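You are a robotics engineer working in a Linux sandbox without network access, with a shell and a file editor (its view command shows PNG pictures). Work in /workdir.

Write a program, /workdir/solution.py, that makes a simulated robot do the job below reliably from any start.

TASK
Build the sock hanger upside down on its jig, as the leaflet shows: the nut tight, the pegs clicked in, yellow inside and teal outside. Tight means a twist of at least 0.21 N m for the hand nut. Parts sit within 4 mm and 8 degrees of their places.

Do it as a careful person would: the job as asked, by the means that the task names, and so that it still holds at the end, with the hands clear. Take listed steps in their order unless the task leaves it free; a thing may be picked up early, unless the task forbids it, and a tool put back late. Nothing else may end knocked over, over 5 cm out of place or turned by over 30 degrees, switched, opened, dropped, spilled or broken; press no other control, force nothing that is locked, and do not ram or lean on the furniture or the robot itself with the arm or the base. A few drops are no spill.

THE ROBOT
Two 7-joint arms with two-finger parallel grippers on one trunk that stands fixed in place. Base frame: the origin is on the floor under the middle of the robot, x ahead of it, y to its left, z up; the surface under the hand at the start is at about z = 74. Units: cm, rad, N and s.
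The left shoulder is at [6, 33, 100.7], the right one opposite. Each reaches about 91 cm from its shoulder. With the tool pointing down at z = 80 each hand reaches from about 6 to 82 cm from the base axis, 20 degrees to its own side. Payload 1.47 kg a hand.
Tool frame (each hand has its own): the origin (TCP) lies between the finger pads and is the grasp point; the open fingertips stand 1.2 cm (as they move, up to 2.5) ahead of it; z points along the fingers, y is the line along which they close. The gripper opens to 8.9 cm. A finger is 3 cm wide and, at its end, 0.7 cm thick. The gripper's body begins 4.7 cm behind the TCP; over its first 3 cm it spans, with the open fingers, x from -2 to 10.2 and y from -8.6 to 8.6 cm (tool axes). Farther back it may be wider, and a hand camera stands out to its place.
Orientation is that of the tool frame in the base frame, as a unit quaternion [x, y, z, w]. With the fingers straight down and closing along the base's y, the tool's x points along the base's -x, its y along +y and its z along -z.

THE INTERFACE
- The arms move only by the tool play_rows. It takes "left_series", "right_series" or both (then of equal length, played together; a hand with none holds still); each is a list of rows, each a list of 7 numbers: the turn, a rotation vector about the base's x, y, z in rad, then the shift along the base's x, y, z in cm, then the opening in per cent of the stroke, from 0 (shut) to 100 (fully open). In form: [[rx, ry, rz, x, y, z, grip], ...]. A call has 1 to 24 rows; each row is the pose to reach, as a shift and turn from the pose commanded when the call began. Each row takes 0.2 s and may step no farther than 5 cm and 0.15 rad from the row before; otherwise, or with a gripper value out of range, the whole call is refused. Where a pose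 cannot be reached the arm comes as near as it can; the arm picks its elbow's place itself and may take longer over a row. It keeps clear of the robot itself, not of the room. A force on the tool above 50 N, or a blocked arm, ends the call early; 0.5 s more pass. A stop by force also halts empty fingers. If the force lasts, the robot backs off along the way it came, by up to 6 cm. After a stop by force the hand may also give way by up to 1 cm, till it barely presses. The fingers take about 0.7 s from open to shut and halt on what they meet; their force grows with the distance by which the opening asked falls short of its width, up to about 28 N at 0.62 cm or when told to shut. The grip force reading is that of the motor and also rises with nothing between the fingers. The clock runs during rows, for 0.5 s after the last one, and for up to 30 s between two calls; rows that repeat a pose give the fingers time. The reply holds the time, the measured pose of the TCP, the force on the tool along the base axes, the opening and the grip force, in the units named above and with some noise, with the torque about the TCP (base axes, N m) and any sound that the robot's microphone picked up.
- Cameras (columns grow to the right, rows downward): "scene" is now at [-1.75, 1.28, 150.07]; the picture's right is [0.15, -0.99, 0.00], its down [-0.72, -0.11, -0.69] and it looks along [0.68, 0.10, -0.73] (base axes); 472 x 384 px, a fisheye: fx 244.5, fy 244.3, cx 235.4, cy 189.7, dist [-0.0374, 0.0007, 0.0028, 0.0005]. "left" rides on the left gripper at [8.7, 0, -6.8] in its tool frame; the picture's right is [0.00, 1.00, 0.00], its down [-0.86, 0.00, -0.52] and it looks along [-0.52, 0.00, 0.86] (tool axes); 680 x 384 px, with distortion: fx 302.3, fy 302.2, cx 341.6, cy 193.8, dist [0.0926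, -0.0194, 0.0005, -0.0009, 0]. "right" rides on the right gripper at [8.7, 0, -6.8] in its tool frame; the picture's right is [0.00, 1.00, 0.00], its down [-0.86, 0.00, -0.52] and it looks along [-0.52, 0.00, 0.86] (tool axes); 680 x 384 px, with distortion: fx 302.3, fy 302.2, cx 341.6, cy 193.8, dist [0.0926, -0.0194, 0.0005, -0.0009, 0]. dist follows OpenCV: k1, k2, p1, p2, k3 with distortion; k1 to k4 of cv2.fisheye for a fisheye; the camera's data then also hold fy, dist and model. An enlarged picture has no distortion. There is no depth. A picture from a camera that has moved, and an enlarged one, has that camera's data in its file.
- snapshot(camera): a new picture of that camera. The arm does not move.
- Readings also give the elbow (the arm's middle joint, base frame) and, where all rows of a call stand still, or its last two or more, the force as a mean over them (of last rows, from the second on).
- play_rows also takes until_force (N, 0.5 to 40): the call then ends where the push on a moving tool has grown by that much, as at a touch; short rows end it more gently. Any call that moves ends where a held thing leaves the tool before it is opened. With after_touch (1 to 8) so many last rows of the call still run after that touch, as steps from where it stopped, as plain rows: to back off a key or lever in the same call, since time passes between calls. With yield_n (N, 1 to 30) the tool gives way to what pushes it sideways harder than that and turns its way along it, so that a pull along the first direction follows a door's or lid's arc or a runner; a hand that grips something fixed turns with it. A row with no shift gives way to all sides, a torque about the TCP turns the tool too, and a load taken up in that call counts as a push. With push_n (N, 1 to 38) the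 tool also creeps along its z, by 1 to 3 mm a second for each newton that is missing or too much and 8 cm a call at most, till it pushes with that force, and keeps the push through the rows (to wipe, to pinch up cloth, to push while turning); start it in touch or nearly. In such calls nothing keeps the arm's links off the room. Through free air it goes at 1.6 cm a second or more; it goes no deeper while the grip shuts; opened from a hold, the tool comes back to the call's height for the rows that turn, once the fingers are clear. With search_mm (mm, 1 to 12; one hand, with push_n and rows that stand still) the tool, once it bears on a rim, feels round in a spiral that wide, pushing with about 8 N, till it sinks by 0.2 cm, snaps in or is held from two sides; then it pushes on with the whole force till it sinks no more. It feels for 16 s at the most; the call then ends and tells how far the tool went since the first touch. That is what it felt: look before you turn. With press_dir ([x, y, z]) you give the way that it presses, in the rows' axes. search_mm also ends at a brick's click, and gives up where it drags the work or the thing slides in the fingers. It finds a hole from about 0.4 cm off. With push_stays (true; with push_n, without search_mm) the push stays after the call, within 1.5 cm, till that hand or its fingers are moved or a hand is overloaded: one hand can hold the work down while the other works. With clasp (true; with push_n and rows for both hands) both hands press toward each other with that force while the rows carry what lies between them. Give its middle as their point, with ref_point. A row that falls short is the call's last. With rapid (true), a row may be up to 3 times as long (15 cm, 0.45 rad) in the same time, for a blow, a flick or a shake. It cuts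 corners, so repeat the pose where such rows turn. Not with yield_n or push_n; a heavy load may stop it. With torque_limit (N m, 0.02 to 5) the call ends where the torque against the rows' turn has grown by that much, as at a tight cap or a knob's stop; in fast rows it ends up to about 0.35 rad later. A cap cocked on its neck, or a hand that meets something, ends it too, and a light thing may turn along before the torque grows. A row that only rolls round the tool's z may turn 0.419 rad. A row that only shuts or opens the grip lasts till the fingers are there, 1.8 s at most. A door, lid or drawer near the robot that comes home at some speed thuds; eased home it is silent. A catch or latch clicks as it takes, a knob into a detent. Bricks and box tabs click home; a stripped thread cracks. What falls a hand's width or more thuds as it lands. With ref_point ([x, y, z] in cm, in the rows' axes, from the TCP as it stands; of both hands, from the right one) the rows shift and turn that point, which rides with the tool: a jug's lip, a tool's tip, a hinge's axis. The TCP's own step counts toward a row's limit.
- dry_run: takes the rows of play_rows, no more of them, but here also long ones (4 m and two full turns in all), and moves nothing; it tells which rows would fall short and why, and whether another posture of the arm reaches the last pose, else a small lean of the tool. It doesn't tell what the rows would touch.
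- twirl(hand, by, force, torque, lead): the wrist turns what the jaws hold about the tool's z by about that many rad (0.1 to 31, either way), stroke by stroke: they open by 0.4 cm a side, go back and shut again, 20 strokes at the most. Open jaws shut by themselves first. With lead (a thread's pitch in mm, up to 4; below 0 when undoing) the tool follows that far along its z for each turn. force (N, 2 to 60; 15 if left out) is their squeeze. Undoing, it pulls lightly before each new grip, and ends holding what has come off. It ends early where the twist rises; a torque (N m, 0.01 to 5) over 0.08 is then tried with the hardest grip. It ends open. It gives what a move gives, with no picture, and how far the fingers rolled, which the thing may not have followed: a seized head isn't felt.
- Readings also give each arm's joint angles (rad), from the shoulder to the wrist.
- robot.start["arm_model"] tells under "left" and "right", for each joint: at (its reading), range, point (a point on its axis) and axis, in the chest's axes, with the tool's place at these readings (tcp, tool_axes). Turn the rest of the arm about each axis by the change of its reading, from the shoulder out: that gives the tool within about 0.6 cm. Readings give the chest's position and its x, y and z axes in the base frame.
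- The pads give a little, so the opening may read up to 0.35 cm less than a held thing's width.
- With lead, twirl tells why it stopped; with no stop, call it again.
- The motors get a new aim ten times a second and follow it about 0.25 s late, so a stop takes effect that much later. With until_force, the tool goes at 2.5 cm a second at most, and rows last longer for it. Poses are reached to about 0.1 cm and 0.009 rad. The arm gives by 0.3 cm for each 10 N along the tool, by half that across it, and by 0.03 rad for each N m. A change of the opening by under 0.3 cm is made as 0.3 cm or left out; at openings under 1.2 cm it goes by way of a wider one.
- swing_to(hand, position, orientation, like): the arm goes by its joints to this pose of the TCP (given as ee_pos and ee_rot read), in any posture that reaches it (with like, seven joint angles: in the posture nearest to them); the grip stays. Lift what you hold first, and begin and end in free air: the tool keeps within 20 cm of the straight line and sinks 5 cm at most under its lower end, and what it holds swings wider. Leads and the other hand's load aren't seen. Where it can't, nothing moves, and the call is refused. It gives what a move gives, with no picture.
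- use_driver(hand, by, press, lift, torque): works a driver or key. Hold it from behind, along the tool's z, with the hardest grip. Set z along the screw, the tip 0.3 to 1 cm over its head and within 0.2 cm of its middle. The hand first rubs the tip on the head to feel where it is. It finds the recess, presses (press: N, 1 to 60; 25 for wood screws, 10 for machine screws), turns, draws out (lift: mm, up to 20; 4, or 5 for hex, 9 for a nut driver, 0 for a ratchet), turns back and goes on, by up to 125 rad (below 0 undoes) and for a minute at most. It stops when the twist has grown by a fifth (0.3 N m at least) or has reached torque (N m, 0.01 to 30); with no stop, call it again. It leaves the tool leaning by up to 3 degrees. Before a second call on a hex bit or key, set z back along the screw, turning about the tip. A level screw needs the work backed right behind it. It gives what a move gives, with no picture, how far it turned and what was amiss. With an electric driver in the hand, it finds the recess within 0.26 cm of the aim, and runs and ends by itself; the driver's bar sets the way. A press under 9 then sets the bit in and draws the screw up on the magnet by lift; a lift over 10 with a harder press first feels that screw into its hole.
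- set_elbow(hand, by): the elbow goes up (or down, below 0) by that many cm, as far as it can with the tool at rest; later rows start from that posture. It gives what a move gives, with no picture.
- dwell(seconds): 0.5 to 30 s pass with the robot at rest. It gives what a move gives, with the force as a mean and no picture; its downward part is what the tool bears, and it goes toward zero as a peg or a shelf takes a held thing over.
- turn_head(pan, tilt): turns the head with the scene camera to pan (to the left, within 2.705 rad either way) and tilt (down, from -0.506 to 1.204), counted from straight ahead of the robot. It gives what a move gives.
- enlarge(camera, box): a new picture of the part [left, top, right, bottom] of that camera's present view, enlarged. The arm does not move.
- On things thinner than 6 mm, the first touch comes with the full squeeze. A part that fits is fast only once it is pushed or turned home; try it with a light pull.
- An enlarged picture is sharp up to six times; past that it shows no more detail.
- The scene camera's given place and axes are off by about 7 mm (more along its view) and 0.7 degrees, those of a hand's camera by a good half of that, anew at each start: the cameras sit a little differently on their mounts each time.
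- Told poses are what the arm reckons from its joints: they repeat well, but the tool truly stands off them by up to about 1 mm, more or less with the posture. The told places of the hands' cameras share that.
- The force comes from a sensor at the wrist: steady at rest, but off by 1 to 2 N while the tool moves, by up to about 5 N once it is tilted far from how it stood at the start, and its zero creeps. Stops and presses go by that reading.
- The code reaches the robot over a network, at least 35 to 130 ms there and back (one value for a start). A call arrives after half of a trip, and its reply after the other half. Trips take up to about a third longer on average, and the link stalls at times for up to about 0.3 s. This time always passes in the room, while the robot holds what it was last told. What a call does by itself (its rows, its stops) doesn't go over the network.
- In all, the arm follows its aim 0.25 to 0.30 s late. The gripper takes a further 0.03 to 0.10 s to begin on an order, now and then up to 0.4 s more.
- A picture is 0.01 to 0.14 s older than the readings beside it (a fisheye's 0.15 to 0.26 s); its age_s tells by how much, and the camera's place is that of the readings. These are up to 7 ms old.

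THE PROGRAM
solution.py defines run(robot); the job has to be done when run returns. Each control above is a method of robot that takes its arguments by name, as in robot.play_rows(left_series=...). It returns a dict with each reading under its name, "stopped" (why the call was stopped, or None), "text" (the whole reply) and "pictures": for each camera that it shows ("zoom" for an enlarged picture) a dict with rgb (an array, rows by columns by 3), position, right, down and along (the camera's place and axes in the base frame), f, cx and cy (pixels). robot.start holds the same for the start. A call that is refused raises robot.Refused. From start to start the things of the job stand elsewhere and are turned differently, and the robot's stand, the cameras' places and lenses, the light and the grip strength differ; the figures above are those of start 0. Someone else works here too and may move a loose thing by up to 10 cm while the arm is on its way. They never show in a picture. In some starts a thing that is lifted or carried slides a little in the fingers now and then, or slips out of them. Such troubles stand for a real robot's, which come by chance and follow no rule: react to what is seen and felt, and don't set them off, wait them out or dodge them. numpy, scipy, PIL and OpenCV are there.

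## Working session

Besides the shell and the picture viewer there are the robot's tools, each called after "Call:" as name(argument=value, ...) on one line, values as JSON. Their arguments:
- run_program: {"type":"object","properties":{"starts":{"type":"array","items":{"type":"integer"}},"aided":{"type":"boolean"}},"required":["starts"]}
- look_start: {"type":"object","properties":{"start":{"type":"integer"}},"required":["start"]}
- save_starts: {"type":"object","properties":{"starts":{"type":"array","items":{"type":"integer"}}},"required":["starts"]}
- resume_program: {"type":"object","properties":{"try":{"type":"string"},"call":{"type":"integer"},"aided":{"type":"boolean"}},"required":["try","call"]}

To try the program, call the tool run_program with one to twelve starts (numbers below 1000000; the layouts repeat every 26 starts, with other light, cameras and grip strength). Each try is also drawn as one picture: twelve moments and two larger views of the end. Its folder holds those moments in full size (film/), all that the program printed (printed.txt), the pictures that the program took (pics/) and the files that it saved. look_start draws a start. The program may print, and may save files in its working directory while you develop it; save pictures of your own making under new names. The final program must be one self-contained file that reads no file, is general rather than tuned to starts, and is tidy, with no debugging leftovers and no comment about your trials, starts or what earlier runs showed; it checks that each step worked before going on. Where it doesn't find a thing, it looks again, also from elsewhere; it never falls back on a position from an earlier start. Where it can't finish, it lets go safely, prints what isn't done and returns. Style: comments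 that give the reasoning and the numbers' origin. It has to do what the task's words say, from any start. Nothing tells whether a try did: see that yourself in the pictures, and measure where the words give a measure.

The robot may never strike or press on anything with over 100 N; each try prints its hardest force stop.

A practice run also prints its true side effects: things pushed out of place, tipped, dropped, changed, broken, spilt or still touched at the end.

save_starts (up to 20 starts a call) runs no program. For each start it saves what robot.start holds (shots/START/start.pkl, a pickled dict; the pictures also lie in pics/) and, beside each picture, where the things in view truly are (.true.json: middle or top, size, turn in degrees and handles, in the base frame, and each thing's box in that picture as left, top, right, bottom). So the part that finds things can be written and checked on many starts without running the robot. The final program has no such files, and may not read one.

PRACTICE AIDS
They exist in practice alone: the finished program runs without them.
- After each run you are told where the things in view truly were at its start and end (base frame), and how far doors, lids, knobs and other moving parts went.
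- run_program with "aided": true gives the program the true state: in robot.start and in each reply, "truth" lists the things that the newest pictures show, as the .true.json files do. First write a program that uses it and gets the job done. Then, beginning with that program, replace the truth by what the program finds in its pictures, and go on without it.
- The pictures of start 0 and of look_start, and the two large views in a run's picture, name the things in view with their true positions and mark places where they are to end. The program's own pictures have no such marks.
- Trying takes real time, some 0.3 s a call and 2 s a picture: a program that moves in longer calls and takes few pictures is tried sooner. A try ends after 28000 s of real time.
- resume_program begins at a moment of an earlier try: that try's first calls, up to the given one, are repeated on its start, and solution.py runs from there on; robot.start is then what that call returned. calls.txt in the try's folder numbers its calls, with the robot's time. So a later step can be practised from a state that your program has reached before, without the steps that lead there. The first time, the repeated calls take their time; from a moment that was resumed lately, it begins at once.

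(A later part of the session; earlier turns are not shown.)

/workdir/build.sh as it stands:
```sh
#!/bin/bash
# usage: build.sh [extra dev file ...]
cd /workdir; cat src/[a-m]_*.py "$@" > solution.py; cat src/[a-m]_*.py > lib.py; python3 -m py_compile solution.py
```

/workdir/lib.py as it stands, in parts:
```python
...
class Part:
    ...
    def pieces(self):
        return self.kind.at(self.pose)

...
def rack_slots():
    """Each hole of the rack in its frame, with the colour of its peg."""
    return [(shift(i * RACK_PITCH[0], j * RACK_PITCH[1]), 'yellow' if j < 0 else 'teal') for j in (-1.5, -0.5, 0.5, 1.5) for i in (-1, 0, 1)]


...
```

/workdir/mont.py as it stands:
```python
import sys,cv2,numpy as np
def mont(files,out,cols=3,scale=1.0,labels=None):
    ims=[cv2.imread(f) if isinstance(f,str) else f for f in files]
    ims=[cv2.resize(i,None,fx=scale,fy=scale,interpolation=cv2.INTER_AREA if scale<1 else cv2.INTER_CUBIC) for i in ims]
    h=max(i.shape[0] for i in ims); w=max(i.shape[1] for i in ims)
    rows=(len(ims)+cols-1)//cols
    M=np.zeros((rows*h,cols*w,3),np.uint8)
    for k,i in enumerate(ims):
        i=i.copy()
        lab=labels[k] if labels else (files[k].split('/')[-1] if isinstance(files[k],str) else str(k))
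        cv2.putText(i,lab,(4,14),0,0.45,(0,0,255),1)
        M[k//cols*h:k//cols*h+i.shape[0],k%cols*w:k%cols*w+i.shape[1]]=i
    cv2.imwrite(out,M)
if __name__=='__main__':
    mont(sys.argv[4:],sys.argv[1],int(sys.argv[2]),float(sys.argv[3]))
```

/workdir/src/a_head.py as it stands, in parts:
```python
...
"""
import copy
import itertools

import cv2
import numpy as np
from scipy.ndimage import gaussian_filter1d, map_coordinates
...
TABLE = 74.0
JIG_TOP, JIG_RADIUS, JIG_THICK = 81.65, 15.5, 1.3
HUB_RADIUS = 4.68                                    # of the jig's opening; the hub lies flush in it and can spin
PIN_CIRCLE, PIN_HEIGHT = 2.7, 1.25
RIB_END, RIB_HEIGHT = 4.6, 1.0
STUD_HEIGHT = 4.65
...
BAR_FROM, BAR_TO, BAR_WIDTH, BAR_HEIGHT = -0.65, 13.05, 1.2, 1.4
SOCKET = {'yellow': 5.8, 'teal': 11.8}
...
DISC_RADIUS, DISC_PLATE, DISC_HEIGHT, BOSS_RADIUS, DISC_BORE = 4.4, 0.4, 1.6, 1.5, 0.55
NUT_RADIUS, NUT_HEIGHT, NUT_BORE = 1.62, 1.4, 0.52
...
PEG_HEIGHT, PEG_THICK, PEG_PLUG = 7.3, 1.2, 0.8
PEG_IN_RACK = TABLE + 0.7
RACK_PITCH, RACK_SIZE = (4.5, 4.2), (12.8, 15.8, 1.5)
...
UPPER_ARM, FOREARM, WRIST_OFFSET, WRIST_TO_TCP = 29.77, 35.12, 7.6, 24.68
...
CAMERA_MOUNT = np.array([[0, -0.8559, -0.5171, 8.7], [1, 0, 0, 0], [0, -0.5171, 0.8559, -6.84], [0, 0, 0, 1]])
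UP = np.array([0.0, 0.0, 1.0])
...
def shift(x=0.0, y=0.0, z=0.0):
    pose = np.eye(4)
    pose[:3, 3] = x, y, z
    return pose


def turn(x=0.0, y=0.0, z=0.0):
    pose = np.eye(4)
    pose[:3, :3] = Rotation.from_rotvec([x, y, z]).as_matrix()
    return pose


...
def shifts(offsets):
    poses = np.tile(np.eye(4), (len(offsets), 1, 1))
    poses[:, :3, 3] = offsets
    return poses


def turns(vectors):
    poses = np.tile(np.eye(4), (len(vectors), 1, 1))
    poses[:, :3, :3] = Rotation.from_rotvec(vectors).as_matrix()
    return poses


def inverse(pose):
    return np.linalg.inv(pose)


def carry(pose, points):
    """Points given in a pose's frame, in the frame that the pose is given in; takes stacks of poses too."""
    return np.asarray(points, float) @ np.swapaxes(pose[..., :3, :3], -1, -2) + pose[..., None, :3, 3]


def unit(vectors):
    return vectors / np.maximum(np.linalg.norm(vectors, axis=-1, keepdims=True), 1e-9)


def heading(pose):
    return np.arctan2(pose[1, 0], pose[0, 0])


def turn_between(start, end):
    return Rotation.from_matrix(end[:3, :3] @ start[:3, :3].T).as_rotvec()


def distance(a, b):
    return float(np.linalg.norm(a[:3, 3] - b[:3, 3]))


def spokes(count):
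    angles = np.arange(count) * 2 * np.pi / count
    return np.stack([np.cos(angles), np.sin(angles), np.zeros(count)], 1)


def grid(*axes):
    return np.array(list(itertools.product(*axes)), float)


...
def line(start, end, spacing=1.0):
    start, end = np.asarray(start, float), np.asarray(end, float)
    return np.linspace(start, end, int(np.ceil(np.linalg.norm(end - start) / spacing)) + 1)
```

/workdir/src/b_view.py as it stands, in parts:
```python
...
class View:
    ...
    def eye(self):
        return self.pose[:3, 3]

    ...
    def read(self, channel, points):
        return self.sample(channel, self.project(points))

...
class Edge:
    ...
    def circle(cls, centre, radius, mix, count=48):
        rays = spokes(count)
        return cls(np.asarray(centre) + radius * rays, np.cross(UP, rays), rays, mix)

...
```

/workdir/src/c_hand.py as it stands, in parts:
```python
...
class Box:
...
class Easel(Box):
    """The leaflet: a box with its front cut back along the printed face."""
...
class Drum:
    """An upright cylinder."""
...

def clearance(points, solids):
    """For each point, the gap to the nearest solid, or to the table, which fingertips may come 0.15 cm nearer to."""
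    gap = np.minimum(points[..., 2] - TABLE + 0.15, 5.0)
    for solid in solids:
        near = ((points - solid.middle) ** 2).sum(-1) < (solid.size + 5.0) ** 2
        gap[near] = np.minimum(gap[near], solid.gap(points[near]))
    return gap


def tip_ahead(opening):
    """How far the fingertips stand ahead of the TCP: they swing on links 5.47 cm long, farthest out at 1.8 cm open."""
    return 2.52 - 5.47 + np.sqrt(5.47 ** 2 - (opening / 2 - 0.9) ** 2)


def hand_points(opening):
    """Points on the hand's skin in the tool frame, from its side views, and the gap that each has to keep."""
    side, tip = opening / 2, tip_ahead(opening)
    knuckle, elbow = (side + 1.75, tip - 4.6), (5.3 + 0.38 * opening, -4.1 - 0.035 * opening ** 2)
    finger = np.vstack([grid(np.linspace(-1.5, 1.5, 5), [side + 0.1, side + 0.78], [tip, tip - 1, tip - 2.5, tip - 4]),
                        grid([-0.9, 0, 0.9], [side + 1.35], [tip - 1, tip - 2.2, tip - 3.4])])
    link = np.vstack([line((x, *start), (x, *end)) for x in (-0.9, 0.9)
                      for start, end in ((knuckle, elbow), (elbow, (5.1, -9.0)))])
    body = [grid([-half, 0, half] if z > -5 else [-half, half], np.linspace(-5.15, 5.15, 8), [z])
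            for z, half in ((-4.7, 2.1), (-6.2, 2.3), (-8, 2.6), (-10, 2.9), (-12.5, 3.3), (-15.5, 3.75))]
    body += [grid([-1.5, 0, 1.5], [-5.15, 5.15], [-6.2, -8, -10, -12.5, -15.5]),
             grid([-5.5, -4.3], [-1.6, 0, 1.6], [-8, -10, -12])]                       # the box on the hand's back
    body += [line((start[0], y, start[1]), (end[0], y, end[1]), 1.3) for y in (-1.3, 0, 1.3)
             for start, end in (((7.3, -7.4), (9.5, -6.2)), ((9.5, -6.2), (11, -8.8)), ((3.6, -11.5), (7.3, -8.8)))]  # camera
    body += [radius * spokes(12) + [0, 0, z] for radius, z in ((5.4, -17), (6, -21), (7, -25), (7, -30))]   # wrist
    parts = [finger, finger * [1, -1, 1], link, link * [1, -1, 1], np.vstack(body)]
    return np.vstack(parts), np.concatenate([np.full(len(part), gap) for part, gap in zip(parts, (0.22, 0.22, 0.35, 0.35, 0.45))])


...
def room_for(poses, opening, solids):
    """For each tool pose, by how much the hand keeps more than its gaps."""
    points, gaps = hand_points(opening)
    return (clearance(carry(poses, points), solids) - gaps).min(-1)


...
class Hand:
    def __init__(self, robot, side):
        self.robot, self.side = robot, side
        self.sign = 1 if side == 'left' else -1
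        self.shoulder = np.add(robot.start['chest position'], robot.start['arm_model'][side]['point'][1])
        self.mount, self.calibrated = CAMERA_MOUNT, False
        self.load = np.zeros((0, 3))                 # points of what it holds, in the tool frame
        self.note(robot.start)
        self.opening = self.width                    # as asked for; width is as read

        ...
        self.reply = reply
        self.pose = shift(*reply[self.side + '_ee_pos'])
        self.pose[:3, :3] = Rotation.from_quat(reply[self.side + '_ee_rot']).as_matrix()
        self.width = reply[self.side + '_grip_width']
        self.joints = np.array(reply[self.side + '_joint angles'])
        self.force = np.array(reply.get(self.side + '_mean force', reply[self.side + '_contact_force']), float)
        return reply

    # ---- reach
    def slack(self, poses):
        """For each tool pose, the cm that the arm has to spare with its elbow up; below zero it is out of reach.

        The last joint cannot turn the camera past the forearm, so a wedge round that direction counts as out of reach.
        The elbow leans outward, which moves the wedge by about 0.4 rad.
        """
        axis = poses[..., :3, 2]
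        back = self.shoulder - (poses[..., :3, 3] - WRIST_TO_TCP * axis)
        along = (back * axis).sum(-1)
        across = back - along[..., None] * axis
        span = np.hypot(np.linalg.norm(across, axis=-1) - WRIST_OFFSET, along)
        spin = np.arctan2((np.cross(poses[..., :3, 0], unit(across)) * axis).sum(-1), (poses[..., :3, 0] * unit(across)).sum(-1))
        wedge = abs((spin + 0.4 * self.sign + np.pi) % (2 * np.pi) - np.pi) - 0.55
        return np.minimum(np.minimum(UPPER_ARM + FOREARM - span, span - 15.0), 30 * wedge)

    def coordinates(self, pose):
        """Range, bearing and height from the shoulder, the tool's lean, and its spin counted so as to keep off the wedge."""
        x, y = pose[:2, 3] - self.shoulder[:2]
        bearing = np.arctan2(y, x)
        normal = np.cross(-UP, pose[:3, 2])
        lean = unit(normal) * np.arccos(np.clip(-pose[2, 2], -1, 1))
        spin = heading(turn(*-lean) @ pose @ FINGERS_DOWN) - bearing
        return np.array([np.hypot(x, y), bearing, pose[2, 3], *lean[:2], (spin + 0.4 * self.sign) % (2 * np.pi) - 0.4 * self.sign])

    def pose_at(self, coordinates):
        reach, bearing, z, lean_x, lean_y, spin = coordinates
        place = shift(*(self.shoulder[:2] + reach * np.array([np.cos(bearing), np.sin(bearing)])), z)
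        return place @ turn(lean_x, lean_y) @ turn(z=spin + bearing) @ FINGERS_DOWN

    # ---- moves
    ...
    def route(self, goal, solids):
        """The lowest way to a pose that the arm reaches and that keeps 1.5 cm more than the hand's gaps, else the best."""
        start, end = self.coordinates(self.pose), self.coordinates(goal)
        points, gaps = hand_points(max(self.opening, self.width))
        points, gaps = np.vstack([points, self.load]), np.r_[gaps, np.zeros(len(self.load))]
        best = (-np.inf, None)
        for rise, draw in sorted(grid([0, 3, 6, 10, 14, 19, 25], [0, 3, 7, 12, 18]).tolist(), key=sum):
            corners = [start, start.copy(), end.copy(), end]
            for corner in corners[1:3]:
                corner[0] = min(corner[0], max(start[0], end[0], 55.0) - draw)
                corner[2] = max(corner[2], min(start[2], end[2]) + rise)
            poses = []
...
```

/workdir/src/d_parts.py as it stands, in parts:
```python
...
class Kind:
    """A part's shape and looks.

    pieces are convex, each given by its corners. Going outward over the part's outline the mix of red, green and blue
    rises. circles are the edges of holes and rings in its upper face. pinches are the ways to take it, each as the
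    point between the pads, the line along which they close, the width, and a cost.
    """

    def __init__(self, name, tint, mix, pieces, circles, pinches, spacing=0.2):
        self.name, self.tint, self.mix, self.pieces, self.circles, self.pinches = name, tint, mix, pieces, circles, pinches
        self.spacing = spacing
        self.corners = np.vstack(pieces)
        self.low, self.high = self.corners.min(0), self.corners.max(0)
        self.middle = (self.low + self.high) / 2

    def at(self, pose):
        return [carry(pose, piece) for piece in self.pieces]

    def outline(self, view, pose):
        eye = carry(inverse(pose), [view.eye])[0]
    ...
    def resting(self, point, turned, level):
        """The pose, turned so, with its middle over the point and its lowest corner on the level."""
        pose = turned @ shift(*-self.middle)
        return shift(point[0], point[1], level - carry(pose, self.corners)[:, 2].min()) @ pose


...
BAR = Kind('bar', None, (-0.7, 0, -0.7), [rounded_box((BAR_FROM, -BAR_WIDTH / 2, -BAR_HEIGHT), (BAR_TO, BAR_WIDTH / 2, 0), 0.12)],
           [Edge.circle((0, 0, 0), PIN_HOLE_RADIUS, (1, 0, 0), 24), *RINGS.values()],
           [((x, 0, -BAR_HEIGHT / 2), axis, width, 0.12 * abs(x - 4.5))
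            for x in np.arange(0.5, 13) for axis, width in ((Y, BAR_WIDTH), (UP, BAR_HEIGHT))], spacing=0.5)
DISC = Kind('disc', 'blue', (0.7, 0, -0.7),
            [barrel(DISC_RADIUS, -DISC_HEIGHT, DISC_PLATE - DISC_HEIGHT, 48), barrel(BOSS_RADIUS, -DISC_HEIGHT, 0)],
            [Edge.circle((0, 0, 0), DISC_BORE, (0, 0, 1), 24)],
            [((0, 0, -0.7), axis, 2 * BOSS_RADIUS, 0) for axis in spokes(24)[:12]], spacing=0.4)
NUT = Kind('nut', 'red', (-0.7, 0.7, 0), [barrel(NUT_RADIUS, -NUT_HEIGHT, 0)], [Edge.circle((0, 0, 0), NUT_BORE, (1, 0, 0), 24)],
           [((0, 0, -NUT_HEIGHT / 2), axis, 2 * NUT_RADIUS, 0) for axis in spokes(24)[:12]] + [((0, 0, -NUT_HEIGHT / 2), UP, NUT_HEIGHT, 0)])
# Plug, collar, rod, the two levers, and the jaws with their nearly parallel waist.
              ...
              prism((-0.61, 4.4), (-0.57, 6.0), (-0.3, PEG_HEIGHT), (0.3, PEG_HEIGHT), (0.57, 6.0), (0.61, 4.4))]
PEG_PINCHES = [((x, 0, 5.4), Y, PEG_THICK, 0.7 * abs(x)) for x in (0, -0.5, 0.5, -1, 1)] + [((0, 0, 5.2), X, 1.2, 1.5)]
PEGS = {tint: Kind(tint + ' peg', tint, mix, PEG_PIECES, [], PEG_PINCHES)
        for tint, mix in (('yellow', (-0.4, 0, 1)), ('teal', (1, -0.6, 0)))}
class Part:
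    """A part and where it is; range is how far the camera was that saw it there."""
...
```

```bash
cd /workdir && python3 - <<'EOF'
import re
p='src/c_hand.py'; s=open(p).read()
old=s[s.index("    # ---- reach"):s.index("    def coordinates")]
new='''    # ---- reach
    def posture(self, poses):
        """For each tool pose, the span from the shoulder to the wrist, and the spin from where the last joint ends.

        That joint cannot turn the camera past the forearm; the elbow leans outward, which moves that place by about 0.4 rad.
        """
        axis = poses[..., :3, 2]
        back = self.shoulder - (poses[..., :3, 3] - WRIST_TO_TCP * axis)
        along = (back * axis).sum(-1)
        across = back - along[..., None] * axis
        spin = np.arctan2((np.cross(poses[..., :3, 0], unit(across)) * axis).sum(-1), (poses[..., :3, 0] * unit(across)).sum(-1))
        return np.hypot(np.linalg.norm(across, axis=-1) - WRIST_OFFSET, along), (spin + 0.4 * self.sign) % (2 * np.pi)

    def slack(self, poses):
        """For each tool pose, the cm that the arm has to spare with its elbow up; below zero it is out of reach."""
        span, spin = self.posture(poses)
        return np.minimum(np.minimum(UPPER_ARM + FOREARM - span, span - 15.0), 30 * (np.pi - 0.55 - abs(spin - np.pi)))

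    def effort(self, start, end):
        """A cost for the time that it takes from poses to poses."""
        return 0.01 * np.linalg.norm(end[..., :3, 3] - start[..., :3, 3], axis=-1) + 0.12 * abs(self.posture(end)[1] - self.posture(start)[1])

'''
s=s.replace(old,new)
s=s.replace("def hand_points(opening):","@functools.lru_cache(maxsize=None)\ndef hand_points(opening):")
s=s.replace("    points, gaps = hand_points(opening)\n    return (clearance","    points, gaps = hand_points(round(opening, 1))\n    return (clearance")
s=s.replace("hand_points(max(self.opening, self.width))","hand_points(round(max(self.opening, self.width), 1))")
old=s[s.index("def clearance"):s.index("def tip_ahead")]
new='''def clearance(points, solids):
    """For each point, the gap to the nearest solid, or to the table, which fingertips may come 0.15 cm nearer to."""
    gap = np.minimum(points[..., 2] - TABLE + 0.15, 5.0)
    low, high = points.reshape(-1, 3).min(0), points.reshape(-1, 3).max(0)
    for solid in solids:
        if np.linalg.norm(solid.middle - np.clip(solid.middle, low, high)) < solid.size + 5.0:
            near = ((points - solid.middle) ** 2).sum(-1) < (solid.size + 5.0) ** 2
            gap[near] = np.minimum(gap[near], solid.gap(points[near]))
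    return gap


'''
s=s.replace(old,new)
open(p,'w').write(s)
p='src/a_head.py'; s=open(p).read()
s=s.replace("import copy\nimport itertools\n","import copy\nimport functools\nimport itertools\nfrom collections import namedtuple\n")
open(p,'w').write(s)
p='src/d_parts.py'; s=open(p).read()
s=s.replace("""    point between the pads, the line along which they close, the width, and a cost.
""","""    point between the pads, the line along which they close, the width, how far the tips reach below it, and a cost.
""")
s=s.replace("""        self.middle = (self.low + self.high) / 2

""","""        self.middle = (self.low + self.high) / 2
        spine = np.eye(3)[np.argmax(self.high - self.low)] * np.max(self.high - self.low) / 2
        self.spine = line(self.middle - 0.9 * spine, self.middle + 0.9 * spine, 0.6)
        self.skin = np.vstack([self.corners, self.spine])

""")
s=s.replace("axis, width, 0.12 * abs(x - 4.5))","axis, width, 0.4, 0.12 * abs(x - 4.5))")
s=s.replace("axis, 2 * BOSS_RADIUS, 0)","axis, 2 * BOSS_RADIUS, 0.3, 0)")
s=s.replace("[((0, 0, -NUT_HEIGHT / 2), axis, 2 * NUT_RADIUS, 0) for axis in spokes(24)[:12]] + [((0, 0, -NUT_HEIGHT / 2), UP, NUT_HEIGHT, 0)])",
 "[((0, 0, -NUT_HEIGHT / 2), axis, 2 * NUT_RADIUS, 0.4, 0) for axis in spokes(24)[:12]])")
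s=s.replace("PEG_PINCHES = [((x, 0, 5.4), Y, PEG_THICK, 0.7 * abs(x)) for x in (0, -0.5, 0.5, -1, 1)] + [((0, 0, 5.2), X, 1.2, 1.5)]",
 "PEG_PINCHES = [((x, 0, 5.6), Y, PEG_THICK, 1.0, 0.9 * abs(x)) for x in (0, -0.5, 0.5, -1, 1)] + [((0, 0, 5.6), X, 1.2, 1.0, 2.5)]")
open(p,'w').write(s)
EOF
cat > src/g_bench.py <<'EOF'
# ---------------------------------------------------------------- what stands where
# The seats in the hub's frame, in the leaflet's order.
BAR_SEATS = [turn(z=k * np.pi / 3) @ shift(PIN_CIRCLE, 0, BAR_HEIGHT) for k in range(6)]
SEATS = {BAR: BAR_SEATS, DISC: [shift(z=BAR_HEIGHT + DISC_HEIGHT)], NUT: [shift(z=BAR_HEIGHT + DISC_HEIGHT + NUT_HEIGHT)],
         **{kind: [seat @ shift(SOCKET[tint], 0, -PEG_PLUG) for seat in BAR_SEATS] for tint, kind in PEGS.items()}}


class Bench:
    """Everything on the table, as it was last seen."""

    def __init__(self, centre, leaflet):
        self.jig, self.hub, self.leaflet = shift(*centre), shift(*centre), leaflet
        self.rack, self.slots = None, rack_slots()
        self.loose = []
        self.filled = {kind: set() for kind in SEATS}

    def fitted(self, *kinds):
        return [Part(kind, self.hub @ SEATS[kind][k]) for kind in kinds or SEATS for k in sorted(self.filled[kind])]

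    def racked(self):
        return [Part(PEGS[tint], self.rack @ slot) for slot, tint in self.slots] if self.rack is not None else []

    def supply(self, kind):
        return [part for part in self.loose + self.racked() if part.kind is kind]

    def lacking(self, kind):
        return len(SEATS[kind]) - len(self.filled[kind])

    def take(self, part):
        self.loose = [other for other in self.loose if other is not part]
        if self.rack is not None:
            self.slots = [(slot, tint) for slot, tint in self.slots if distance(self.rack @ slot, part.pose) > 1e-6]

    def furniture(self):
        """The jig's plate and legs, the hub with its pins and its stud, the leaflet and the rack's board."""
        centre = self.jig[:3, 3]
        solids = [Drum(centre, JIG_RADIUS, JIG_TOP - JIG_THICK, JIG_TOP - 0.15), Drum(centre, RIB_END, JIG_TOP, JIG_TOP + PIN_HEIGHT),
                  Drum(centre, NUT_BORE, JIG_TOP, JIG_TOP + STUD_HEIGHT), Easel(self.leaflet)]
        solids += [Box(self.jig, (-JIG_LEG[0], y - JIG_LEG[2], TABLE - JIG_TOP), (JIG_LEG[0], y + JIG_LEG[2], -JIG_THICK))
                   for y in (-JIG_LEG[1], JIG_LEG[1])]
        if self.rack is not None:
            solids.append(Box(self.rack @ shift(z=TABLE - PEG_IN_RACK), np.multiply(RACK_SIZE, [-0.5, -0.5, 0]), np.multiply(RACK_SIZE, [0.5, 0.5, 1])))
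        return solids

    def solids(self, but=None):
        parts = [part for part in self.loose + self.racked() + self.fitted() if but is None or distance(part.pose, but.pose) > 1e-6]
        return self.furniture() + [solid for part in parts for solid in part.solids()]
EOF
cat > src/h_plan.py <<'EOF'


# ---------------------------------------------------------------- how to take a part and where to put it
APPROACH = 4.5                                       # from here the camera has the whole part between the open fingers
LIFT = 1.7                                           # out of the rack's holes and over a lying bar
HOVER = {BAR: 3.2, DISC: 3.4, NUT: 3.6, **dict.fromkeys(PEGS.values(), 3.2)}
LEANS = np.array([0, -0.15, 0.15, -0.3, 0.3, -0.45, 0.45, -0.6, 0.6, -0.75, 0.75, -0.9, 0.9])

Grasp = namedtuple('Grasp', 'tool held width opening cost')       # held is the part's pose in the tool frame
Target = namedtuple('Target', 'seat pose cost')                   # seat is None for a place to rest and take it anew
Plan = namedtuple('Plan', 'hand part grasp way_out target')


def grasps(part):
    """All ways to take a part with the fingers closing level, as a Grasp of arrays.

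    A leaning tool holds with the lower corner of its fingertips. A bar that lies crosswise at the end of the
    arm's reach is taken askew, by swing: the closing fingers turn it square.
    """
    kind, found = part.kind, []
    lean, flip, swing, spare = grid(LEANS, (0, np.pi), np.arange(-3, 4) * 0.3 if kind is BAR else [0], (1.7, 1.0)).T
    corner = np.minimum(1.1, 3 * abs(np.sin(lean)))
    floor = carry(part.pose, kind.corners)[:, 2].min()
    for point, axis, width, bite, cost in kind.pinches:
        point, across = carry(part.pose, [point])[0], part.pose[:3, :3] @ axis
        if abs(across[2]) > 0.35:
            continue
        down = unit(across * across[2] - UP)
        frame = np.eye(4)
        frame[:3, :3] = np.column_stack([np.cross(across, down), across, down])
        depth = (min(bite, point[2] - floor - 0.28) - (1.5 - corner) * abs(np.sin(lean))) / np.cos(lean)
        square = frame @ turns(flip[:, None] * UP) @ turns(lean[:, None] * Y) @ shifts(
            np.column_stack([corner * np.sign(lean), 0 * lean, depth - tip_ahead(width)]))
        found.append(Grasp(shift(*point) @ turns(swing[:, None] * UP) @ square, inverse(shift(*point) @ square) @ part.pose,
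                           np.full(len(lean), width), width / np.cos(swing) + 2.6 * abs(np.tan(swing)) + spare,
                           cost + 1.5 * abs(lean) + (swing != 0) * (3 + 4 * abs(swing)) + 1.2 * (1.7 - spare)))
    return Grasp(*map(np.concatenate, zip(*found))) if found else None


def seats(bench, kind):
    """The free seats; round parts go on at any spin, and pegs best with their levers along the bar, as in the leaflet."""
    spins = [0] if kind is BAR else np.arange(12) * np.pi / 6
    return [Target(k, bench.hub @ seat @ turn(z=spin), 3.0 * (kind in PEGS.values() and abs(np.sin(spin)) > 0.1))
            for k, seat in enumerate(SEATS[kind]) if k not in bench.filled[kind] for spin in spins]


def rests(bench, kind):
    """Places on the jig's plate between the bars, which both hands reach; a peg would not stand there."""
    if kind in PEGS.values():
        return []
    targets = []
    for angle in heading(bench.hub) + (np.arange(6) + 0.5) * np.pi / 3:
        point = carry(bench.jig @ turn(z=angle), [(12.3 if kind is BAR else 11.3, 0, 0)])[0]
        if all(np.linalg.norm(part.middle - point) > 5 for part in bench.loose):
            targets += [Target(None, kind.resting(point, turn(z=angle + spin), JIG_TOP), 6.0)
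                        for spin in ((0, np.pi) if kind is BAR else np.arange(6) * np.pi / 3)]
    return targets


def hold_cost(kind, held):
    """How ill each hold suits the part's seat."""
    tool = inverse(held)
    if kind is BAR:
        # Held far from its hole, a bar turns in the fingers when it meets the pin. The camera sees most from the hole's side.
        tips = carry(tool, [(0, 0, tip_ahead(BAR_WIDTH))])[..., 0, 0]
        return np.where(tips > 9, np.inf, 0.8 * (tool[..., 0, 0] > 0))
    if kind is NUT:
        return np.where(tool[..., 2, 2] > -np.cos(0.07), np.inf, 0)       # the wrist turns it about the tool's axis
    return np.zeros(held.shape[:-2])


def put_cost(hand, kind, held, target):
    """What it costs to bring each hold to the target; infinite where the arm does not reach."""
    ends = target.pose @ inverse(held)
    slack = np.minimum(hand.slack(ends), hand.slack(shift(z=HOVER[kind] + 3) @ ends))
    cost = target.cost + 0.3 * np.maximum(0, 4 - slack) + (hold_cost(kind, held) if target.seat is not None else 0)
    return np.where((slack > 0.5) & (ends[..., 2, 2] < -0.5), cost, np.inf)


def can_put(held, width, target, solids):
    """Whether the hand has room to come down on the target and to open there."""
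    return room_for(shifts(np.array([0, 1.5, 3, 5, 8])[:, None] * UP) @ target.pose @ inverse(held), width + 1.2, solids).min() > 0


def way_out(hand, part, grasp, solids):
    """Where to go after a small lift so that hand and part can rise freely, as from under the jig's rim; None if nowhere."""
    if room_for(grasp.tool @ shifts(np.linspace(-APPROACH, 0, 4)[:, None] * UP), grasp.opening, solids).min() < 0:
        return None
    load = carry(grasp.held, part.kind.skin)
    swung = distance(grasp.tool @ grasp.held, part.pose) > 0.01
    if swung and clearance(carry(grasp.tool, load), solids).min() < 0.05:
        return None
    for aside in [np.zeros(3)] + [far * ray for far in (1.5, 3, 5, 8, 11) for ray in spokes(12)]:
        path = shifts(np.vstack([line(0 * UP, aside, 1.5), line(aside, aside + 7 * UP, 1.2)]) + LIFT * UP) @ grasp.tool
        if (clearance(carry(path, load), solids).min() > 0.15 + 0.25 * (part.kind not in PEGS.values())
                and hand.slack(path).min() > 0 and room_for(path, grasp.width, solids).min() > 0):
            return shift(*aside + LIFT * UP) @ grasp.tool
    return None


def plan_transfer(bench, hands, parts, targets, shunned=()):
    """The cheapest way to take one of the parts to one of the targets, or None.

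    Reach is weighed for all ways at once; room takes longer and is checked in the order of cost. A resting place
    counts only if the part can go on to a seat from there. Tool poses near the shunned ones have failed before.
    """
    kind, ways = parts[0].kind, []
    for part in parts:
        grasp = grasps(part)
        for hand in hands if grasp and targets else ():
            slack = np.min([hand.slack(tool) for tool in (grasp.tool, grasp.tool @ shift(z=-APPROACH), shift(z=8) @ grasp.tool)], 0)
            cost = grasp.cost + 0.3 * np.maximum(0, 4 - slack) + hand.effort(hand.pose, grasp.tool) + 0.5 * hand.parked
            for pose in shunned:
                cost = cost + 2 * np.exp(-((grasp.tool - pose)[:, :3] ** 2 * [4, 4, 4, 0.1]).sum((1, 2)))
            near = np.flatnonzero(slack > 0.5)
            costs = cost[near, None] + np.column_stack([put_cost(hand, kind, grasp.held[near], target) + hand.effort(
                grasp.tool[near], target.pose @ inverse(grasp.held[near])) for target in targets])
            ways += [(row.min(), hand, part, Grasp(*(field[k] for field in grasp)), row) for k, row in zip(near, costs) if np.isfinite(row).any()]

    @functools.lru_cache(maxsize=None)
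    def goes_on(index):
        return targets[index].seat is not None or plan_transfer(bench, hands, [Part(kind, targets[index].pose)], seats(bench, kind))

    best, solids = (np.inf, None), {id(part): bench.solids(but=part) for part in parts}
    for least, hand, part, grasp, row in sorted(ways, key=lambda way: way[0]):
        if least >= best[0]:
            break
        out = way_out(hand, part, grasp, solids[id(part)])
        for index in np.argsort(row) if out is not None else ():
            if row[index] >= best[0]:
                break
            if can_put(grasp.held, grasp.width, targets[index], solids[id(part)]) and goes_on(index):
                best = row[index], Plan(hand, part, grasp, out, targets[index])
    return best[1]
EOF
python3 - <<'EOF'
p='/workdir/src/a_head.py'; s=open(p).read()
s=s.replace("JIG_TOP, JIG_RADIUS, JIG_THICK = 81.65, 15.5, 1.3\n","JIG_TOP, JIG_RADIUS, JIG_THICK = 81.68, 15.5, 1.35\nJIG_LEG = (11.2, 9.95, 1.55)                         # half its length, how far it stands to the side, half its thickness\n")
open(p,'w').write(s)
p='/workdir/src/c_hand.py'; s=open(p).read()
s=s.replace("        self.mount, self.calibrated = CAMERA_MOUNT, False\n","        self.mount, self.calibrated, self.parked = CAMERA_MOUNT, False, False\n")
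open(p,'w').write(s)
EOF
./build.sh
cat > mock.py <<'EOF'
from dev import *
import types,time,sys
lay=pickle.load(open('my/lay.pkl','rb')); sc=pickle.load(open('my/scene.pkl','rb'))
def bench_of(s,hd=0.3):
    st=pickle.load(open(f'shots/{s}/start.pkl','rb')); rb=types.SimpleNamespace(start=st)
    hub,lf=sc[s]; hub=np.r_[hub[:2]-[.3,0],JIG_TOP]; B=Bench(hub,lf); B.hub=B.hub@turn(z=hd); B.slots=[]; pegs=[]
    for t in lay[s][1]:
        c=np.array(t['centre']); p=shift(*c)@turn(z=np.radians(t['yaw']))
        if 'arm' in t['name']: B.loose.append(Part(BAR,p@shift(-6.2,0,.7)))
        elif 'disc' in t['name']: B.loose.append(Part(DISC,p@shift(z=.8)))
        elif 'nut' in t['name']: B.loose.append(Part(NUT,p@shift(z=.7)))
        elif 'peg' in t['name']: pegs.append((p@shift(z=-3.6),t['name'].split()[0]))
    c=np.mean([p[:3,3] for p,_ in pegs],0); B.rack=shift(*c)@turn(z=heading(pegs[0][0]))
    B.slots=[(inverse(B.rack)@p,n) for p,n in pegs]
    return [Hand(rb,'left'),Hand(rb,'right')],B
if __name__=='__main__':
  for s in map(int,sys.argv[1:]):
    hands,B=bench_of(s,0.3+s); o=[]; t0=time.time()
    for kind in SEATS:
        while B.lacking(kind) and B.supply(kind):
            t=time.time()
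            P=plan_transfer(B,hands,B.supply(kind),seats(B,kind)) or plan_transfer(B,hands,B.supply(kind),rests(B,kind))
            if P is None: o.append(f'!!{kind.name}x{len(B.supply(kind))}'); break
            B.take(P.part); g=P.grasp; P.hand.pose=shift(z=6)@P.target.pose@inverse(g.held)
            for h in hands: h.parked=h is not P.hand
            lean=np.arccos(min(1,-g.tool[2,2])); sw=np.linalg.norm(turn_between(g.tool@g.held,P.part.pose)); aside=distance(P.way_out,shift(z=LIFT)@g.tool)
            x=inverse(g.held)@[0,0,2.5,1]
            o.append(kind.name[0]+P.hand.side[0].upper()+(f'l{lean:.2f}' if lean>.01 else '')+(f's{sw:.1f}' if sw>.01 else '')+(f'a{aside:.0f}' if aside>.01 else '')+('X' if abs(g.held[1,1])<.5 and 'peg' in kind.name else '')+('>rest' if P.target.seat is None else '*' if P.target.cost else '')+(f'({time.time()-t:.0f}s)' if time.time()-t>3 else ''))
            if P.target.seat is None: B.loose.append(Part(kind,P.target.pose))
            else: B.filled[kind].add(P.target.seat)
    print(s,' '.join(o),'%.0fs'%(time.time()-t0),flush=True)
EOF
(python3 mock.py $(seq 0 2 25) > my/a.txt 2>&1 &  python3 mock.py $(seq 1 2 25) > my/b.txt 2>&1; wait); cat my/a.txt my/b.txt | sort -n
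```

```text
0 bL bL bL bL bLl0.15 bL dRl0.30 nR yR yR yR yR yR yR tR tR 4s
1 bL bLa2 bL bL bR bRl0.45 dR nR yR yR yR yR yR yR tR tRl0.15 4s
2 bL bL bLa2 bL bL bLl0.75a2>rest bRl0.15 dRl0.30 nR yR yR yR yRl0.45 yRl0.45 yRl0.45 tR tR 4s
3 bL bLa3 bL bL bL bLs0.3a2 dR nR yR yR yR yRl0.30 tR tR tR tRl0.15 5s
4 bL bL bL bL bL bL dR nR yR yR yR yR yR yR tR tL 4s
5 bL bL bL bL bLl0.90s0.9 !!barx1 dRl0.15 nR yR yR yR yR yRl0.30 yRl0.30 tR tR 4s
6 bL bL bLa2 bL bRs0.3a2(10s) bLl0.45s0.6a3 dR nR yR yR yR yR yR yR tR tR 15s
7 bL bL bLl0.30 bLl0.60 bLl0.60(6s) bRl0.15s0.3a2(7s) dR nR yR yR yR yR yRl0.15 yRl0.15 tR tR 18s
8 bL bLa2 bLl0.15 bL bLl0.60s0.6 bLl0.45s0.6 dRl0.45 !!nutx1 yR yR yR yR yRl0.15 yRl0.15 tR tR 4s
9 bL bL bL bL bLl0.30s0.6a2 dLl0.15 nL yL yL yL yL yL yL tL tL tL 4s
10 bL bL bL bL bL bR dR nR yR yR yR yR yR yR tR tR 3s
11 bL bL bL bL bLl0.15s0.3a2 bRl0.60a2>rest(4s) bR dR nR yR yR yR yR yR yR tR tR 8s
12 bL bL bL bLl0.15 bLl0.30 bLl0.75s0.9a3 dR nR yR yR yR yR yR yR tR tRl0.15 6s
13 bL bL bL bL bLl0.30s0.6a3 bLl0.90>rest bLl0.15 dRl0.30 nR yR yR yR yR yRl0.30 yRl0.30 tR tR 3s
14 bL bL bLl0.45 bL bLl0.45 bLl0.90 dRl0.15 nRl0.15a2>rest nR yR yR yR yR yR yR tR tR 3s
15 bL bL bL bL bRl0.90a2 bLl0.45s0.9a5 dR nR yR yR yR yR yR yR tR tR 7s
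16 bL bL bL bL bL bL dR nR yR yR yR yR yR yR tR tR 3s
17 bL bL bL bL bLl0.75 bLl0.30s0.3a3 dLl0.45 nR yR yR yR yR yRl0.15 yRl0.30 tR tR 5s
18 bL bL bLl0.60 bLl0.30 bLs0.3a2(8s) bLl0.15s0.3a5>rest bLl0.15 dRl0.15 nR yR yR yR yRl0.45 yRl0.45 yRl0.45 tR tR 16s
19 bL bL bL bLl0.30 bLl0.90s0.6a5 bLl0.75>rest bRl0.30 dRl0.15 nR yR yR yR yR yR yRl0.15 tR tR 5s
20 bL bL bLa3 bLl0.15 bLl0.30 bLl0.15s0.9a2 dR nRl0.75>rest nR yR yR yR yRl0.30 yLl0.15a2 yLa2 tR !!teal pegx1 4s
21 bLa2 bLl0.15 bLl0.15 bLl0.60 bLl0.45 bLl0.30>rest bR dRl0.45 nR yR yR yR yR yR yRl0.15 tR tR 5s
22 bL bL bL bL bR bLl0.60a2 dR nR yR yR yR yL yLl0.30 yLl0.45 tR tR 4s
23 bL bL bL bL bL bL dR nRl0.60a3>rest nR yR yR yR yL yLl0.15 !!yellow pegx1 tL tL 5s
24 bL bL bL bL bLl0.15 bRs0.3 dR !!nutx1 yR yR yR yR yRl0.30 yRl0.30 tR tR 4s
25 bL bL bL bLl0.45 bLl0.45 bRs0.3a2(6s) dR nR yR yR yR yR yR yR tR tR 11s
```

```bash
cd /workdir && cat lay2.py | head -40; python3 - <<'EOF'
import pickle,numpy as np,json,glob
lay=pickle.load(open('my/lay.pkl','rb')); sc=pickle.load(open('my/scene.pkl','rb'))
for s in range(26):
    print(s,np.round(lay[s][0],1),sc[s][0][:2],(sc[s][1][:2,3]-sc[s][0][:2]).round(1),round(np.degrees(np.arctan2(sc[s][1][1,0],sc[s][1][0,0]))), len(lay[s][1]))
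names=set()
for f in glob.glob('shots/*/pics/*.true.json'):
    d=json.load(open(f)); T=d['things'] if isinstance(d,dict) else d
    names|={t['name'] for t in T}
print(names, d.keys() if isinstance(d,dict) else '')
EOF
```

```text
from geo import *
from mont import mont
out={}
for s in list(range(26))+[26,31,35,52,57,1005]:
    c=load(f'shots/{s}/pics/000_scene'); rgb=c['rgb'].astype(float)
    m=(rgb[...,2]>1.4*rgb[...,0])&(rgb[...,2]>1.2*rgb[...,1])&(rgb[...,2]>50)
    n,l,st,ce=cv2.connectedComponentsWithStats(m.astype(np.uint8))
    best=None
    for k in range(1,n):
        P=onplane(c,ce[k],82.0)[0]; a=np.linspace(0,6.28,40); q=proj(c,P+10*np.c_[np.cos(a),np.sin(a),0*a]).astype(int)
        if q.min()<0 or q[:,0].max()>471 or q[:,1].max()>383 or st[k,4]<100: continue
        v=rgb[q[:,1],q[:,0]]; sc=np.mean((v[:,0]>v[:,1])&(v[:,0]>1.3*v[:,2]))
        if best is None or sc>best[0]: best=(sc,P)
    H=best[1][:2]; T=truth(s); out[s]=(H,T)
    S=[np.array([6,33]),np.array([6,-33])]
    print(s,'hub',H.round(1),[round(np.linalg.norm(H-q)) for q in S],'|',' '.join('%s(r%.0f L%.0f R%.0f a%.0f)'%(t['name'][:6],np.linalg.norm(t['centre'][:2]-H),np.linalg.norm(t['centre'][:2]-S[0]),np.linalg.norm(t['centre'][:2]-S[1]),t['yaw']%180) for t in T if 'peg' not in t['name'] and (np.linalg.norm(t['centre'][:2]-H)<22 or min(np.linalg.norm(t['centre'][:2]-q) for q in S)>69)))
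pickle.dump(out,open('my/lay.pkl','wb'))
ims=[]
for s in range(26):
    H,T=out[s]; im=np.full((300,380,3),255,np.uint8); k=3
    f=lambda p:(int((H[1]+62-p[1])*k),int((H[0]+45-p[0])*k))
    cv2.circle(im,f(H),int(15.5*k),(0,150,200),1)
    for sy in(33,-33): cv2.circle(im,f((6,sy)),71*k,(0,0,255),1)
    for t in T:
        p=np.array(t['centre'][:2]); u=np.array([np.cos(np.radians(t['yaw'])),np.sin(np.radians(t['yaw']))])
        if 'arm' in t['name']: cv2.line(im,f(p-6.85*u),f(p+6.85*u),(0,0,0),3); cv2.circle(im,f(p-6.85*u),3,(255,0,255),-1)
        else: cv2.circle(im,f(p),int(t['size'][0]/2*k),{'lo':(255,0,0),'ha':(0,0,255),'ye':(0,200,200),'te':(150,150,0)}[t['name'][:2]],-1)
    ims.append(im[:230])
mont(ims,'my/m.png',5,1,[str(s) for s in range(26)])
for a,b in[(0,26),(0,52),(5,31),(5,57),(9,35),(17,1005)]: print(a,b,[t['centre'][:2] for t in out[a][1][:3]],[t['centre'][:2] for t in out[b][1][:3]])
0 [50.9 -0.3] [51.  -0.5] [25.5  2.5] -18 16
1 [45.8 -1.2] [46. -1.] [29.5 -6. ] -3 16
2 [61.2  4.3] [61.5  4.5] [23.5  5.5] -2 16
3 [40.4 -5.8] [40.5 -5.5] [ 20.5 -10. ] -1 16
4 [45.4  0.5] [45.5  0.5] [23.5  7.5] 0 16
5 [59.6 -0.9] [59.5 -1. ] [28. -9.] 2 16
6 [51.1 -5.4] [51.  -5.5] [23.5  3.5] 9 16
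7 [61.8 -5.8] [62. -6.] [25.5  1.5] -2 16
8 [61.7 -6.9] [62. -7.] [24. -3.] -15 16
9 [46.  40.3] [46.  40.5] [28. -1.] -1 16
10 [46.8  4.4] [47.   4.5] [ 18. -12.] 5 16
11 [52.2  0.1] [52.5  0. ] [25.5  5. ] 1 16
12 [45.8 -1.4] [46.  -1.5] [15.5 -4. ] 6 16
13 [61.1 -2.3] [61. -2.] [29.5  6.5] 1 16
14 [ 59.9 -11.6] [ 60. -12.] [27. -4.] -5 16
15 [ 46.8 -11.1] [ 47. -11.] [26.5 -7. ] 1 16
16 [50.9 -5. ] [51. -5.] [25.  1.] 6 16
17 [50.4 10.5] [50.5 10.5] [27. -2.] 3 16
18 [61.1  4.8] [61.5  5. ] [28.  1.] 2 16
19 [60.  -6.2] [60. -6.] [ 26.5 -11.5] 7 16
20 [60.2  4.5] [60.   4.5] [27.  11.5] -2 16
21 [ 62.5 -11.2] [ 62.5 -11.5] [19.  -5.5] -5 16
22 [ 46.3 -11.4] [ 46.5 -11.5] [29.  1.] -1 16
23 [45.4 18.9] [45.5 19. ] [27.   2.5] 0 16
24 [56.9  3.5] [57.   3.5] [28.5  3. ] 6 16
25 [45.2  4.8] [45.5  5. ] [25.5 -1. ] 14 16
{'hand nut', 'teal swivel peg', 'yellow swivel peg', 'locking disc', 'hanger arm'} dict_keys(['time_s', 'things'])
```

```bash
cd /workdir && python3 - <<'EOF'
p='mock.py'; s=open(p).read()
old=s[s.index("    c=np.mean("):s.index("    return [Hand")]
new='''    best=None
    for f in (0,np.pi):
        for sl,n in rack_slots():
            if n!=pegs[0][1]: continue
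            R=pegs[0][0]@turn(z=f)@inverse(sl)
            e=sum(min(distance(R@q,p) for q,m in rack_slots() if m==k) for p,k in pegs)
            if best is None or e<best[0]: best=e,R
    B.rack=best[1]; B.rack[2,3]=PEG_IN_RACK; B.slots=rack_slots()
'''
s=s.replace(old,new); open(p,'w').write(s)
EOF
(python3 mock.py $(seq 0 2 25) > my/a.txt 2>&1 &  python3 mock.py $(seq 1 2 25) > my/b.txt 2>&1; wait); cat my/a.txt my/b.txt | sort -n
cat > top.py <<'EOF'
from mock import *
ims=[]
for s in map(int,sys.argv[1:]):
    hands,B=bench_of(s); k=6; H=B.jig[:2,3]; im=np.full((420,620,3),255,np.uint8)
    f=lambda p:(int((H[1]+50-p[1])*k),int((H[0]+48-p[0])*k))
    def poly(P,c,t=1): cv2.polylines(im,[cv2.convexHull(np.array([f(p) for p in P]))],True,c,t)
    for so in B.furniture():
        if isinstance(so,Drum): cv2.circle(im,f(so.middle),int(so.half[0]*k),(0,150,200),1)
        else: poly(carry(so.pose,grid(*zip(-so.half,so.half))),(120,120,120))
    for sy in(33,-33): cv2.circle(im,f((6,sy)),71*k,(0,0,255),1)
    for p in B.loose+B.racked():
        poly(np.vstack(p.pieces()),{'b':(0,0,0),'d':(255,0,0),'n':(0,0,255),'y':(0,180,180),'t':(150,150,0)}[p.kind.name[0]],2)
        if p.kind is BAR: cv2.circle(im,f(p.pose[:2,3]),4,(255,0,255),-1)
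    ims.append(im)
mont(ims,'my/m.png',3,1,sys.argv[1:])
EOF
python3 top.py 5 8 20 23 24 3 6 12 19
```

```text
0 bL bL bL bL bLl0.15 bL dRl0.30 nR yR yR yR yR yR yR tR tR tR tR tRl0.15 tRl0.15 4s
1 bL bLa2 bL bL bR bRl0.45 dR nR yR yR yR yR yR yR tR tR tR tR tR tRl0.15 4s
2 bL bL bLa2 bL bL bLl0.75a2>rest bRl0.15 dRl0.30 nR yR yR yR yRl0.45 yRl0.45 yRl0.45 tR tR tR tRl0.45 tRl0.75 tRl0.60 5s
3 bL bLa3 bL bL bL bLs0.3a2 dR nR yR yR yR yR yRl0.30 yL tL tLl0.15 tLl0.15 tLl0.30 tL tLl0.15 6s
4 bL bL bL bL bL bL dR nR yR yR yR yR yR yR tR tR tR tR tR tLl0.15 4s
5 bL bL bL bL bLl0.90s0.9 !!barx1 dRl0.15 nR yR yR yR yR yRl0.30 yRl0.30 tR tR tR tR tRl0.45 tRl0.45 4s
6 bL bL bLa2 bL bRs0.3a2(10s) bLl0.45s0.6a3 dR nR yR yR yR yR yR yR tR tR tR tR tR tR 15s
7 bL bL bLl0.30 bLl0.60 bLl0.60(5s) bRl0.15s0.3a2(7s) dR nR yR yR yR yR yRl0.15 yRl0.15 tR tR tR tR tRl0.45 tRl0.30 19s
8 bL bLa2 bLl0.15 bL bLl0.60s0.6 bLl0.45s0.6 dRl0.45 !!nutx1 yR yR yR yR yRl0.15 yRl0.15 tR tR tR tR tRl0.45 tRl0.45 5s
9 bL bL bL bL bLl0.30s0.6a2 dLl0.15 nL yL yL yL yL yL yL tL tL tL tL tL tL 5s
10 bL bL bL bL bL bR dR nR yR yR yR yR yR yR tR tR tR tR tR tRl0.15 4s
11 bL bL bL bL bLl0.15s0.3a2 bRl0.75a2>rest(4s) bR dR nR yR yR yR yR yR yR tR tR tR tR tRl0.15 tRl0.30 9s
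12 bL bL bL bLl0.15 bLl0.30 bLl0.75s0.9a3 dR nR yR yR yR yR yR yR tR tR tR tR tRl0.15 tRl0.15 7s
13 bL bL bL bL bLl0.30s0.6a3 bLl0.90>rest bLl0.15 dRl0.30 nR yR yR yR yR yRl0.30 yRl0.30 tR tR tR tRl0.30 tRl0.45 tRl0.60 4s
14 bL bL bLl0.45 bL bLl0.45 bLl0.90 dRl0.15 nRl0.15a2>rest nR yR yR yR yR yR yR tR tR tR tR tRl0.15 tRl0.30 4s
15 bL bL bL bL bRl0.90a2 bLl0.45s0.9a5 dR nR yR yR yR yR yR yR tR tR tR tR tR tR 8s
16 bL bL bL bL bL bL dR nR yR yR yR yR yR yR tR tR tR tR tR tRl0.15 4s
17 bL bL bL bL bLl0.75 bLl0.30s0.3a3 dLl0.45 nR yR yR yR yR yRl0.15 yRl0.30 tR tR tR tL tL tLl0.15 6s
18 bL bL bLl0.60 bLl0.30 bLs0.3a2(8s) bLl0.15s0.3a5>rest bLl0.15 dRl0.15 nR yR yR yR yRl0.45 yRl0.45 yRl0.45 tR tR tR tRl0.60 tRl0.75 tRl0.75 16s
19 bL bL bL bLl0.30 bLl0.90s0.6a5 bLl0.75>rest bRl0.30 dRl0.15 nR yR yR yR yR yR yRl0.15 tR tR tR tRl0.15 tRl0.30 tRl0.45 6s
20 bL bL bLa3 bLl0.15 bLl0.30 bLl0.15s0.9a2 dR nRl0.75>rest nR yR yR yR yRl0.30 yLl0.15a2 yLa2 tR tR tR tRl0.45 tRl0.60 !!teal pegx1 5s
21 bLa2 bLl0.15 bLl0.15 bLl0.60 bLl0.45 bLl0.30>rest bR dRl0.45 nR yR yR yR yR yR yRl0.15 tR tR tR tRl0.15 tRl0.30 tRl0.45 6s
22 bL bL bL bL bR bLl0.60a2 dR nR yR yR yR yL yLl0.30 yLl0.45 tR tR tR tR tR tR 5s
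23 bL bL bL bL bL bL dR nRl0.60a3>rest nR yR yR yR yL yLl0.15 !!yellow pegx1 tL tL tL tL tL tL 6s
24 bL bL bL bL bLl0.15 bRs0.3 dR !!nutx1 yR yR yR yR yRl0.30 yRl0.30 tR tR tR tR tRl0.45 tRl0.45 5s
25 bL bL bL bLl0.45 bLl0.45 bRs0.3a2(6s) dR nR yR yR yR yR yR yR tR tR tR tR tRl0.15 tRl0.15 13s
```

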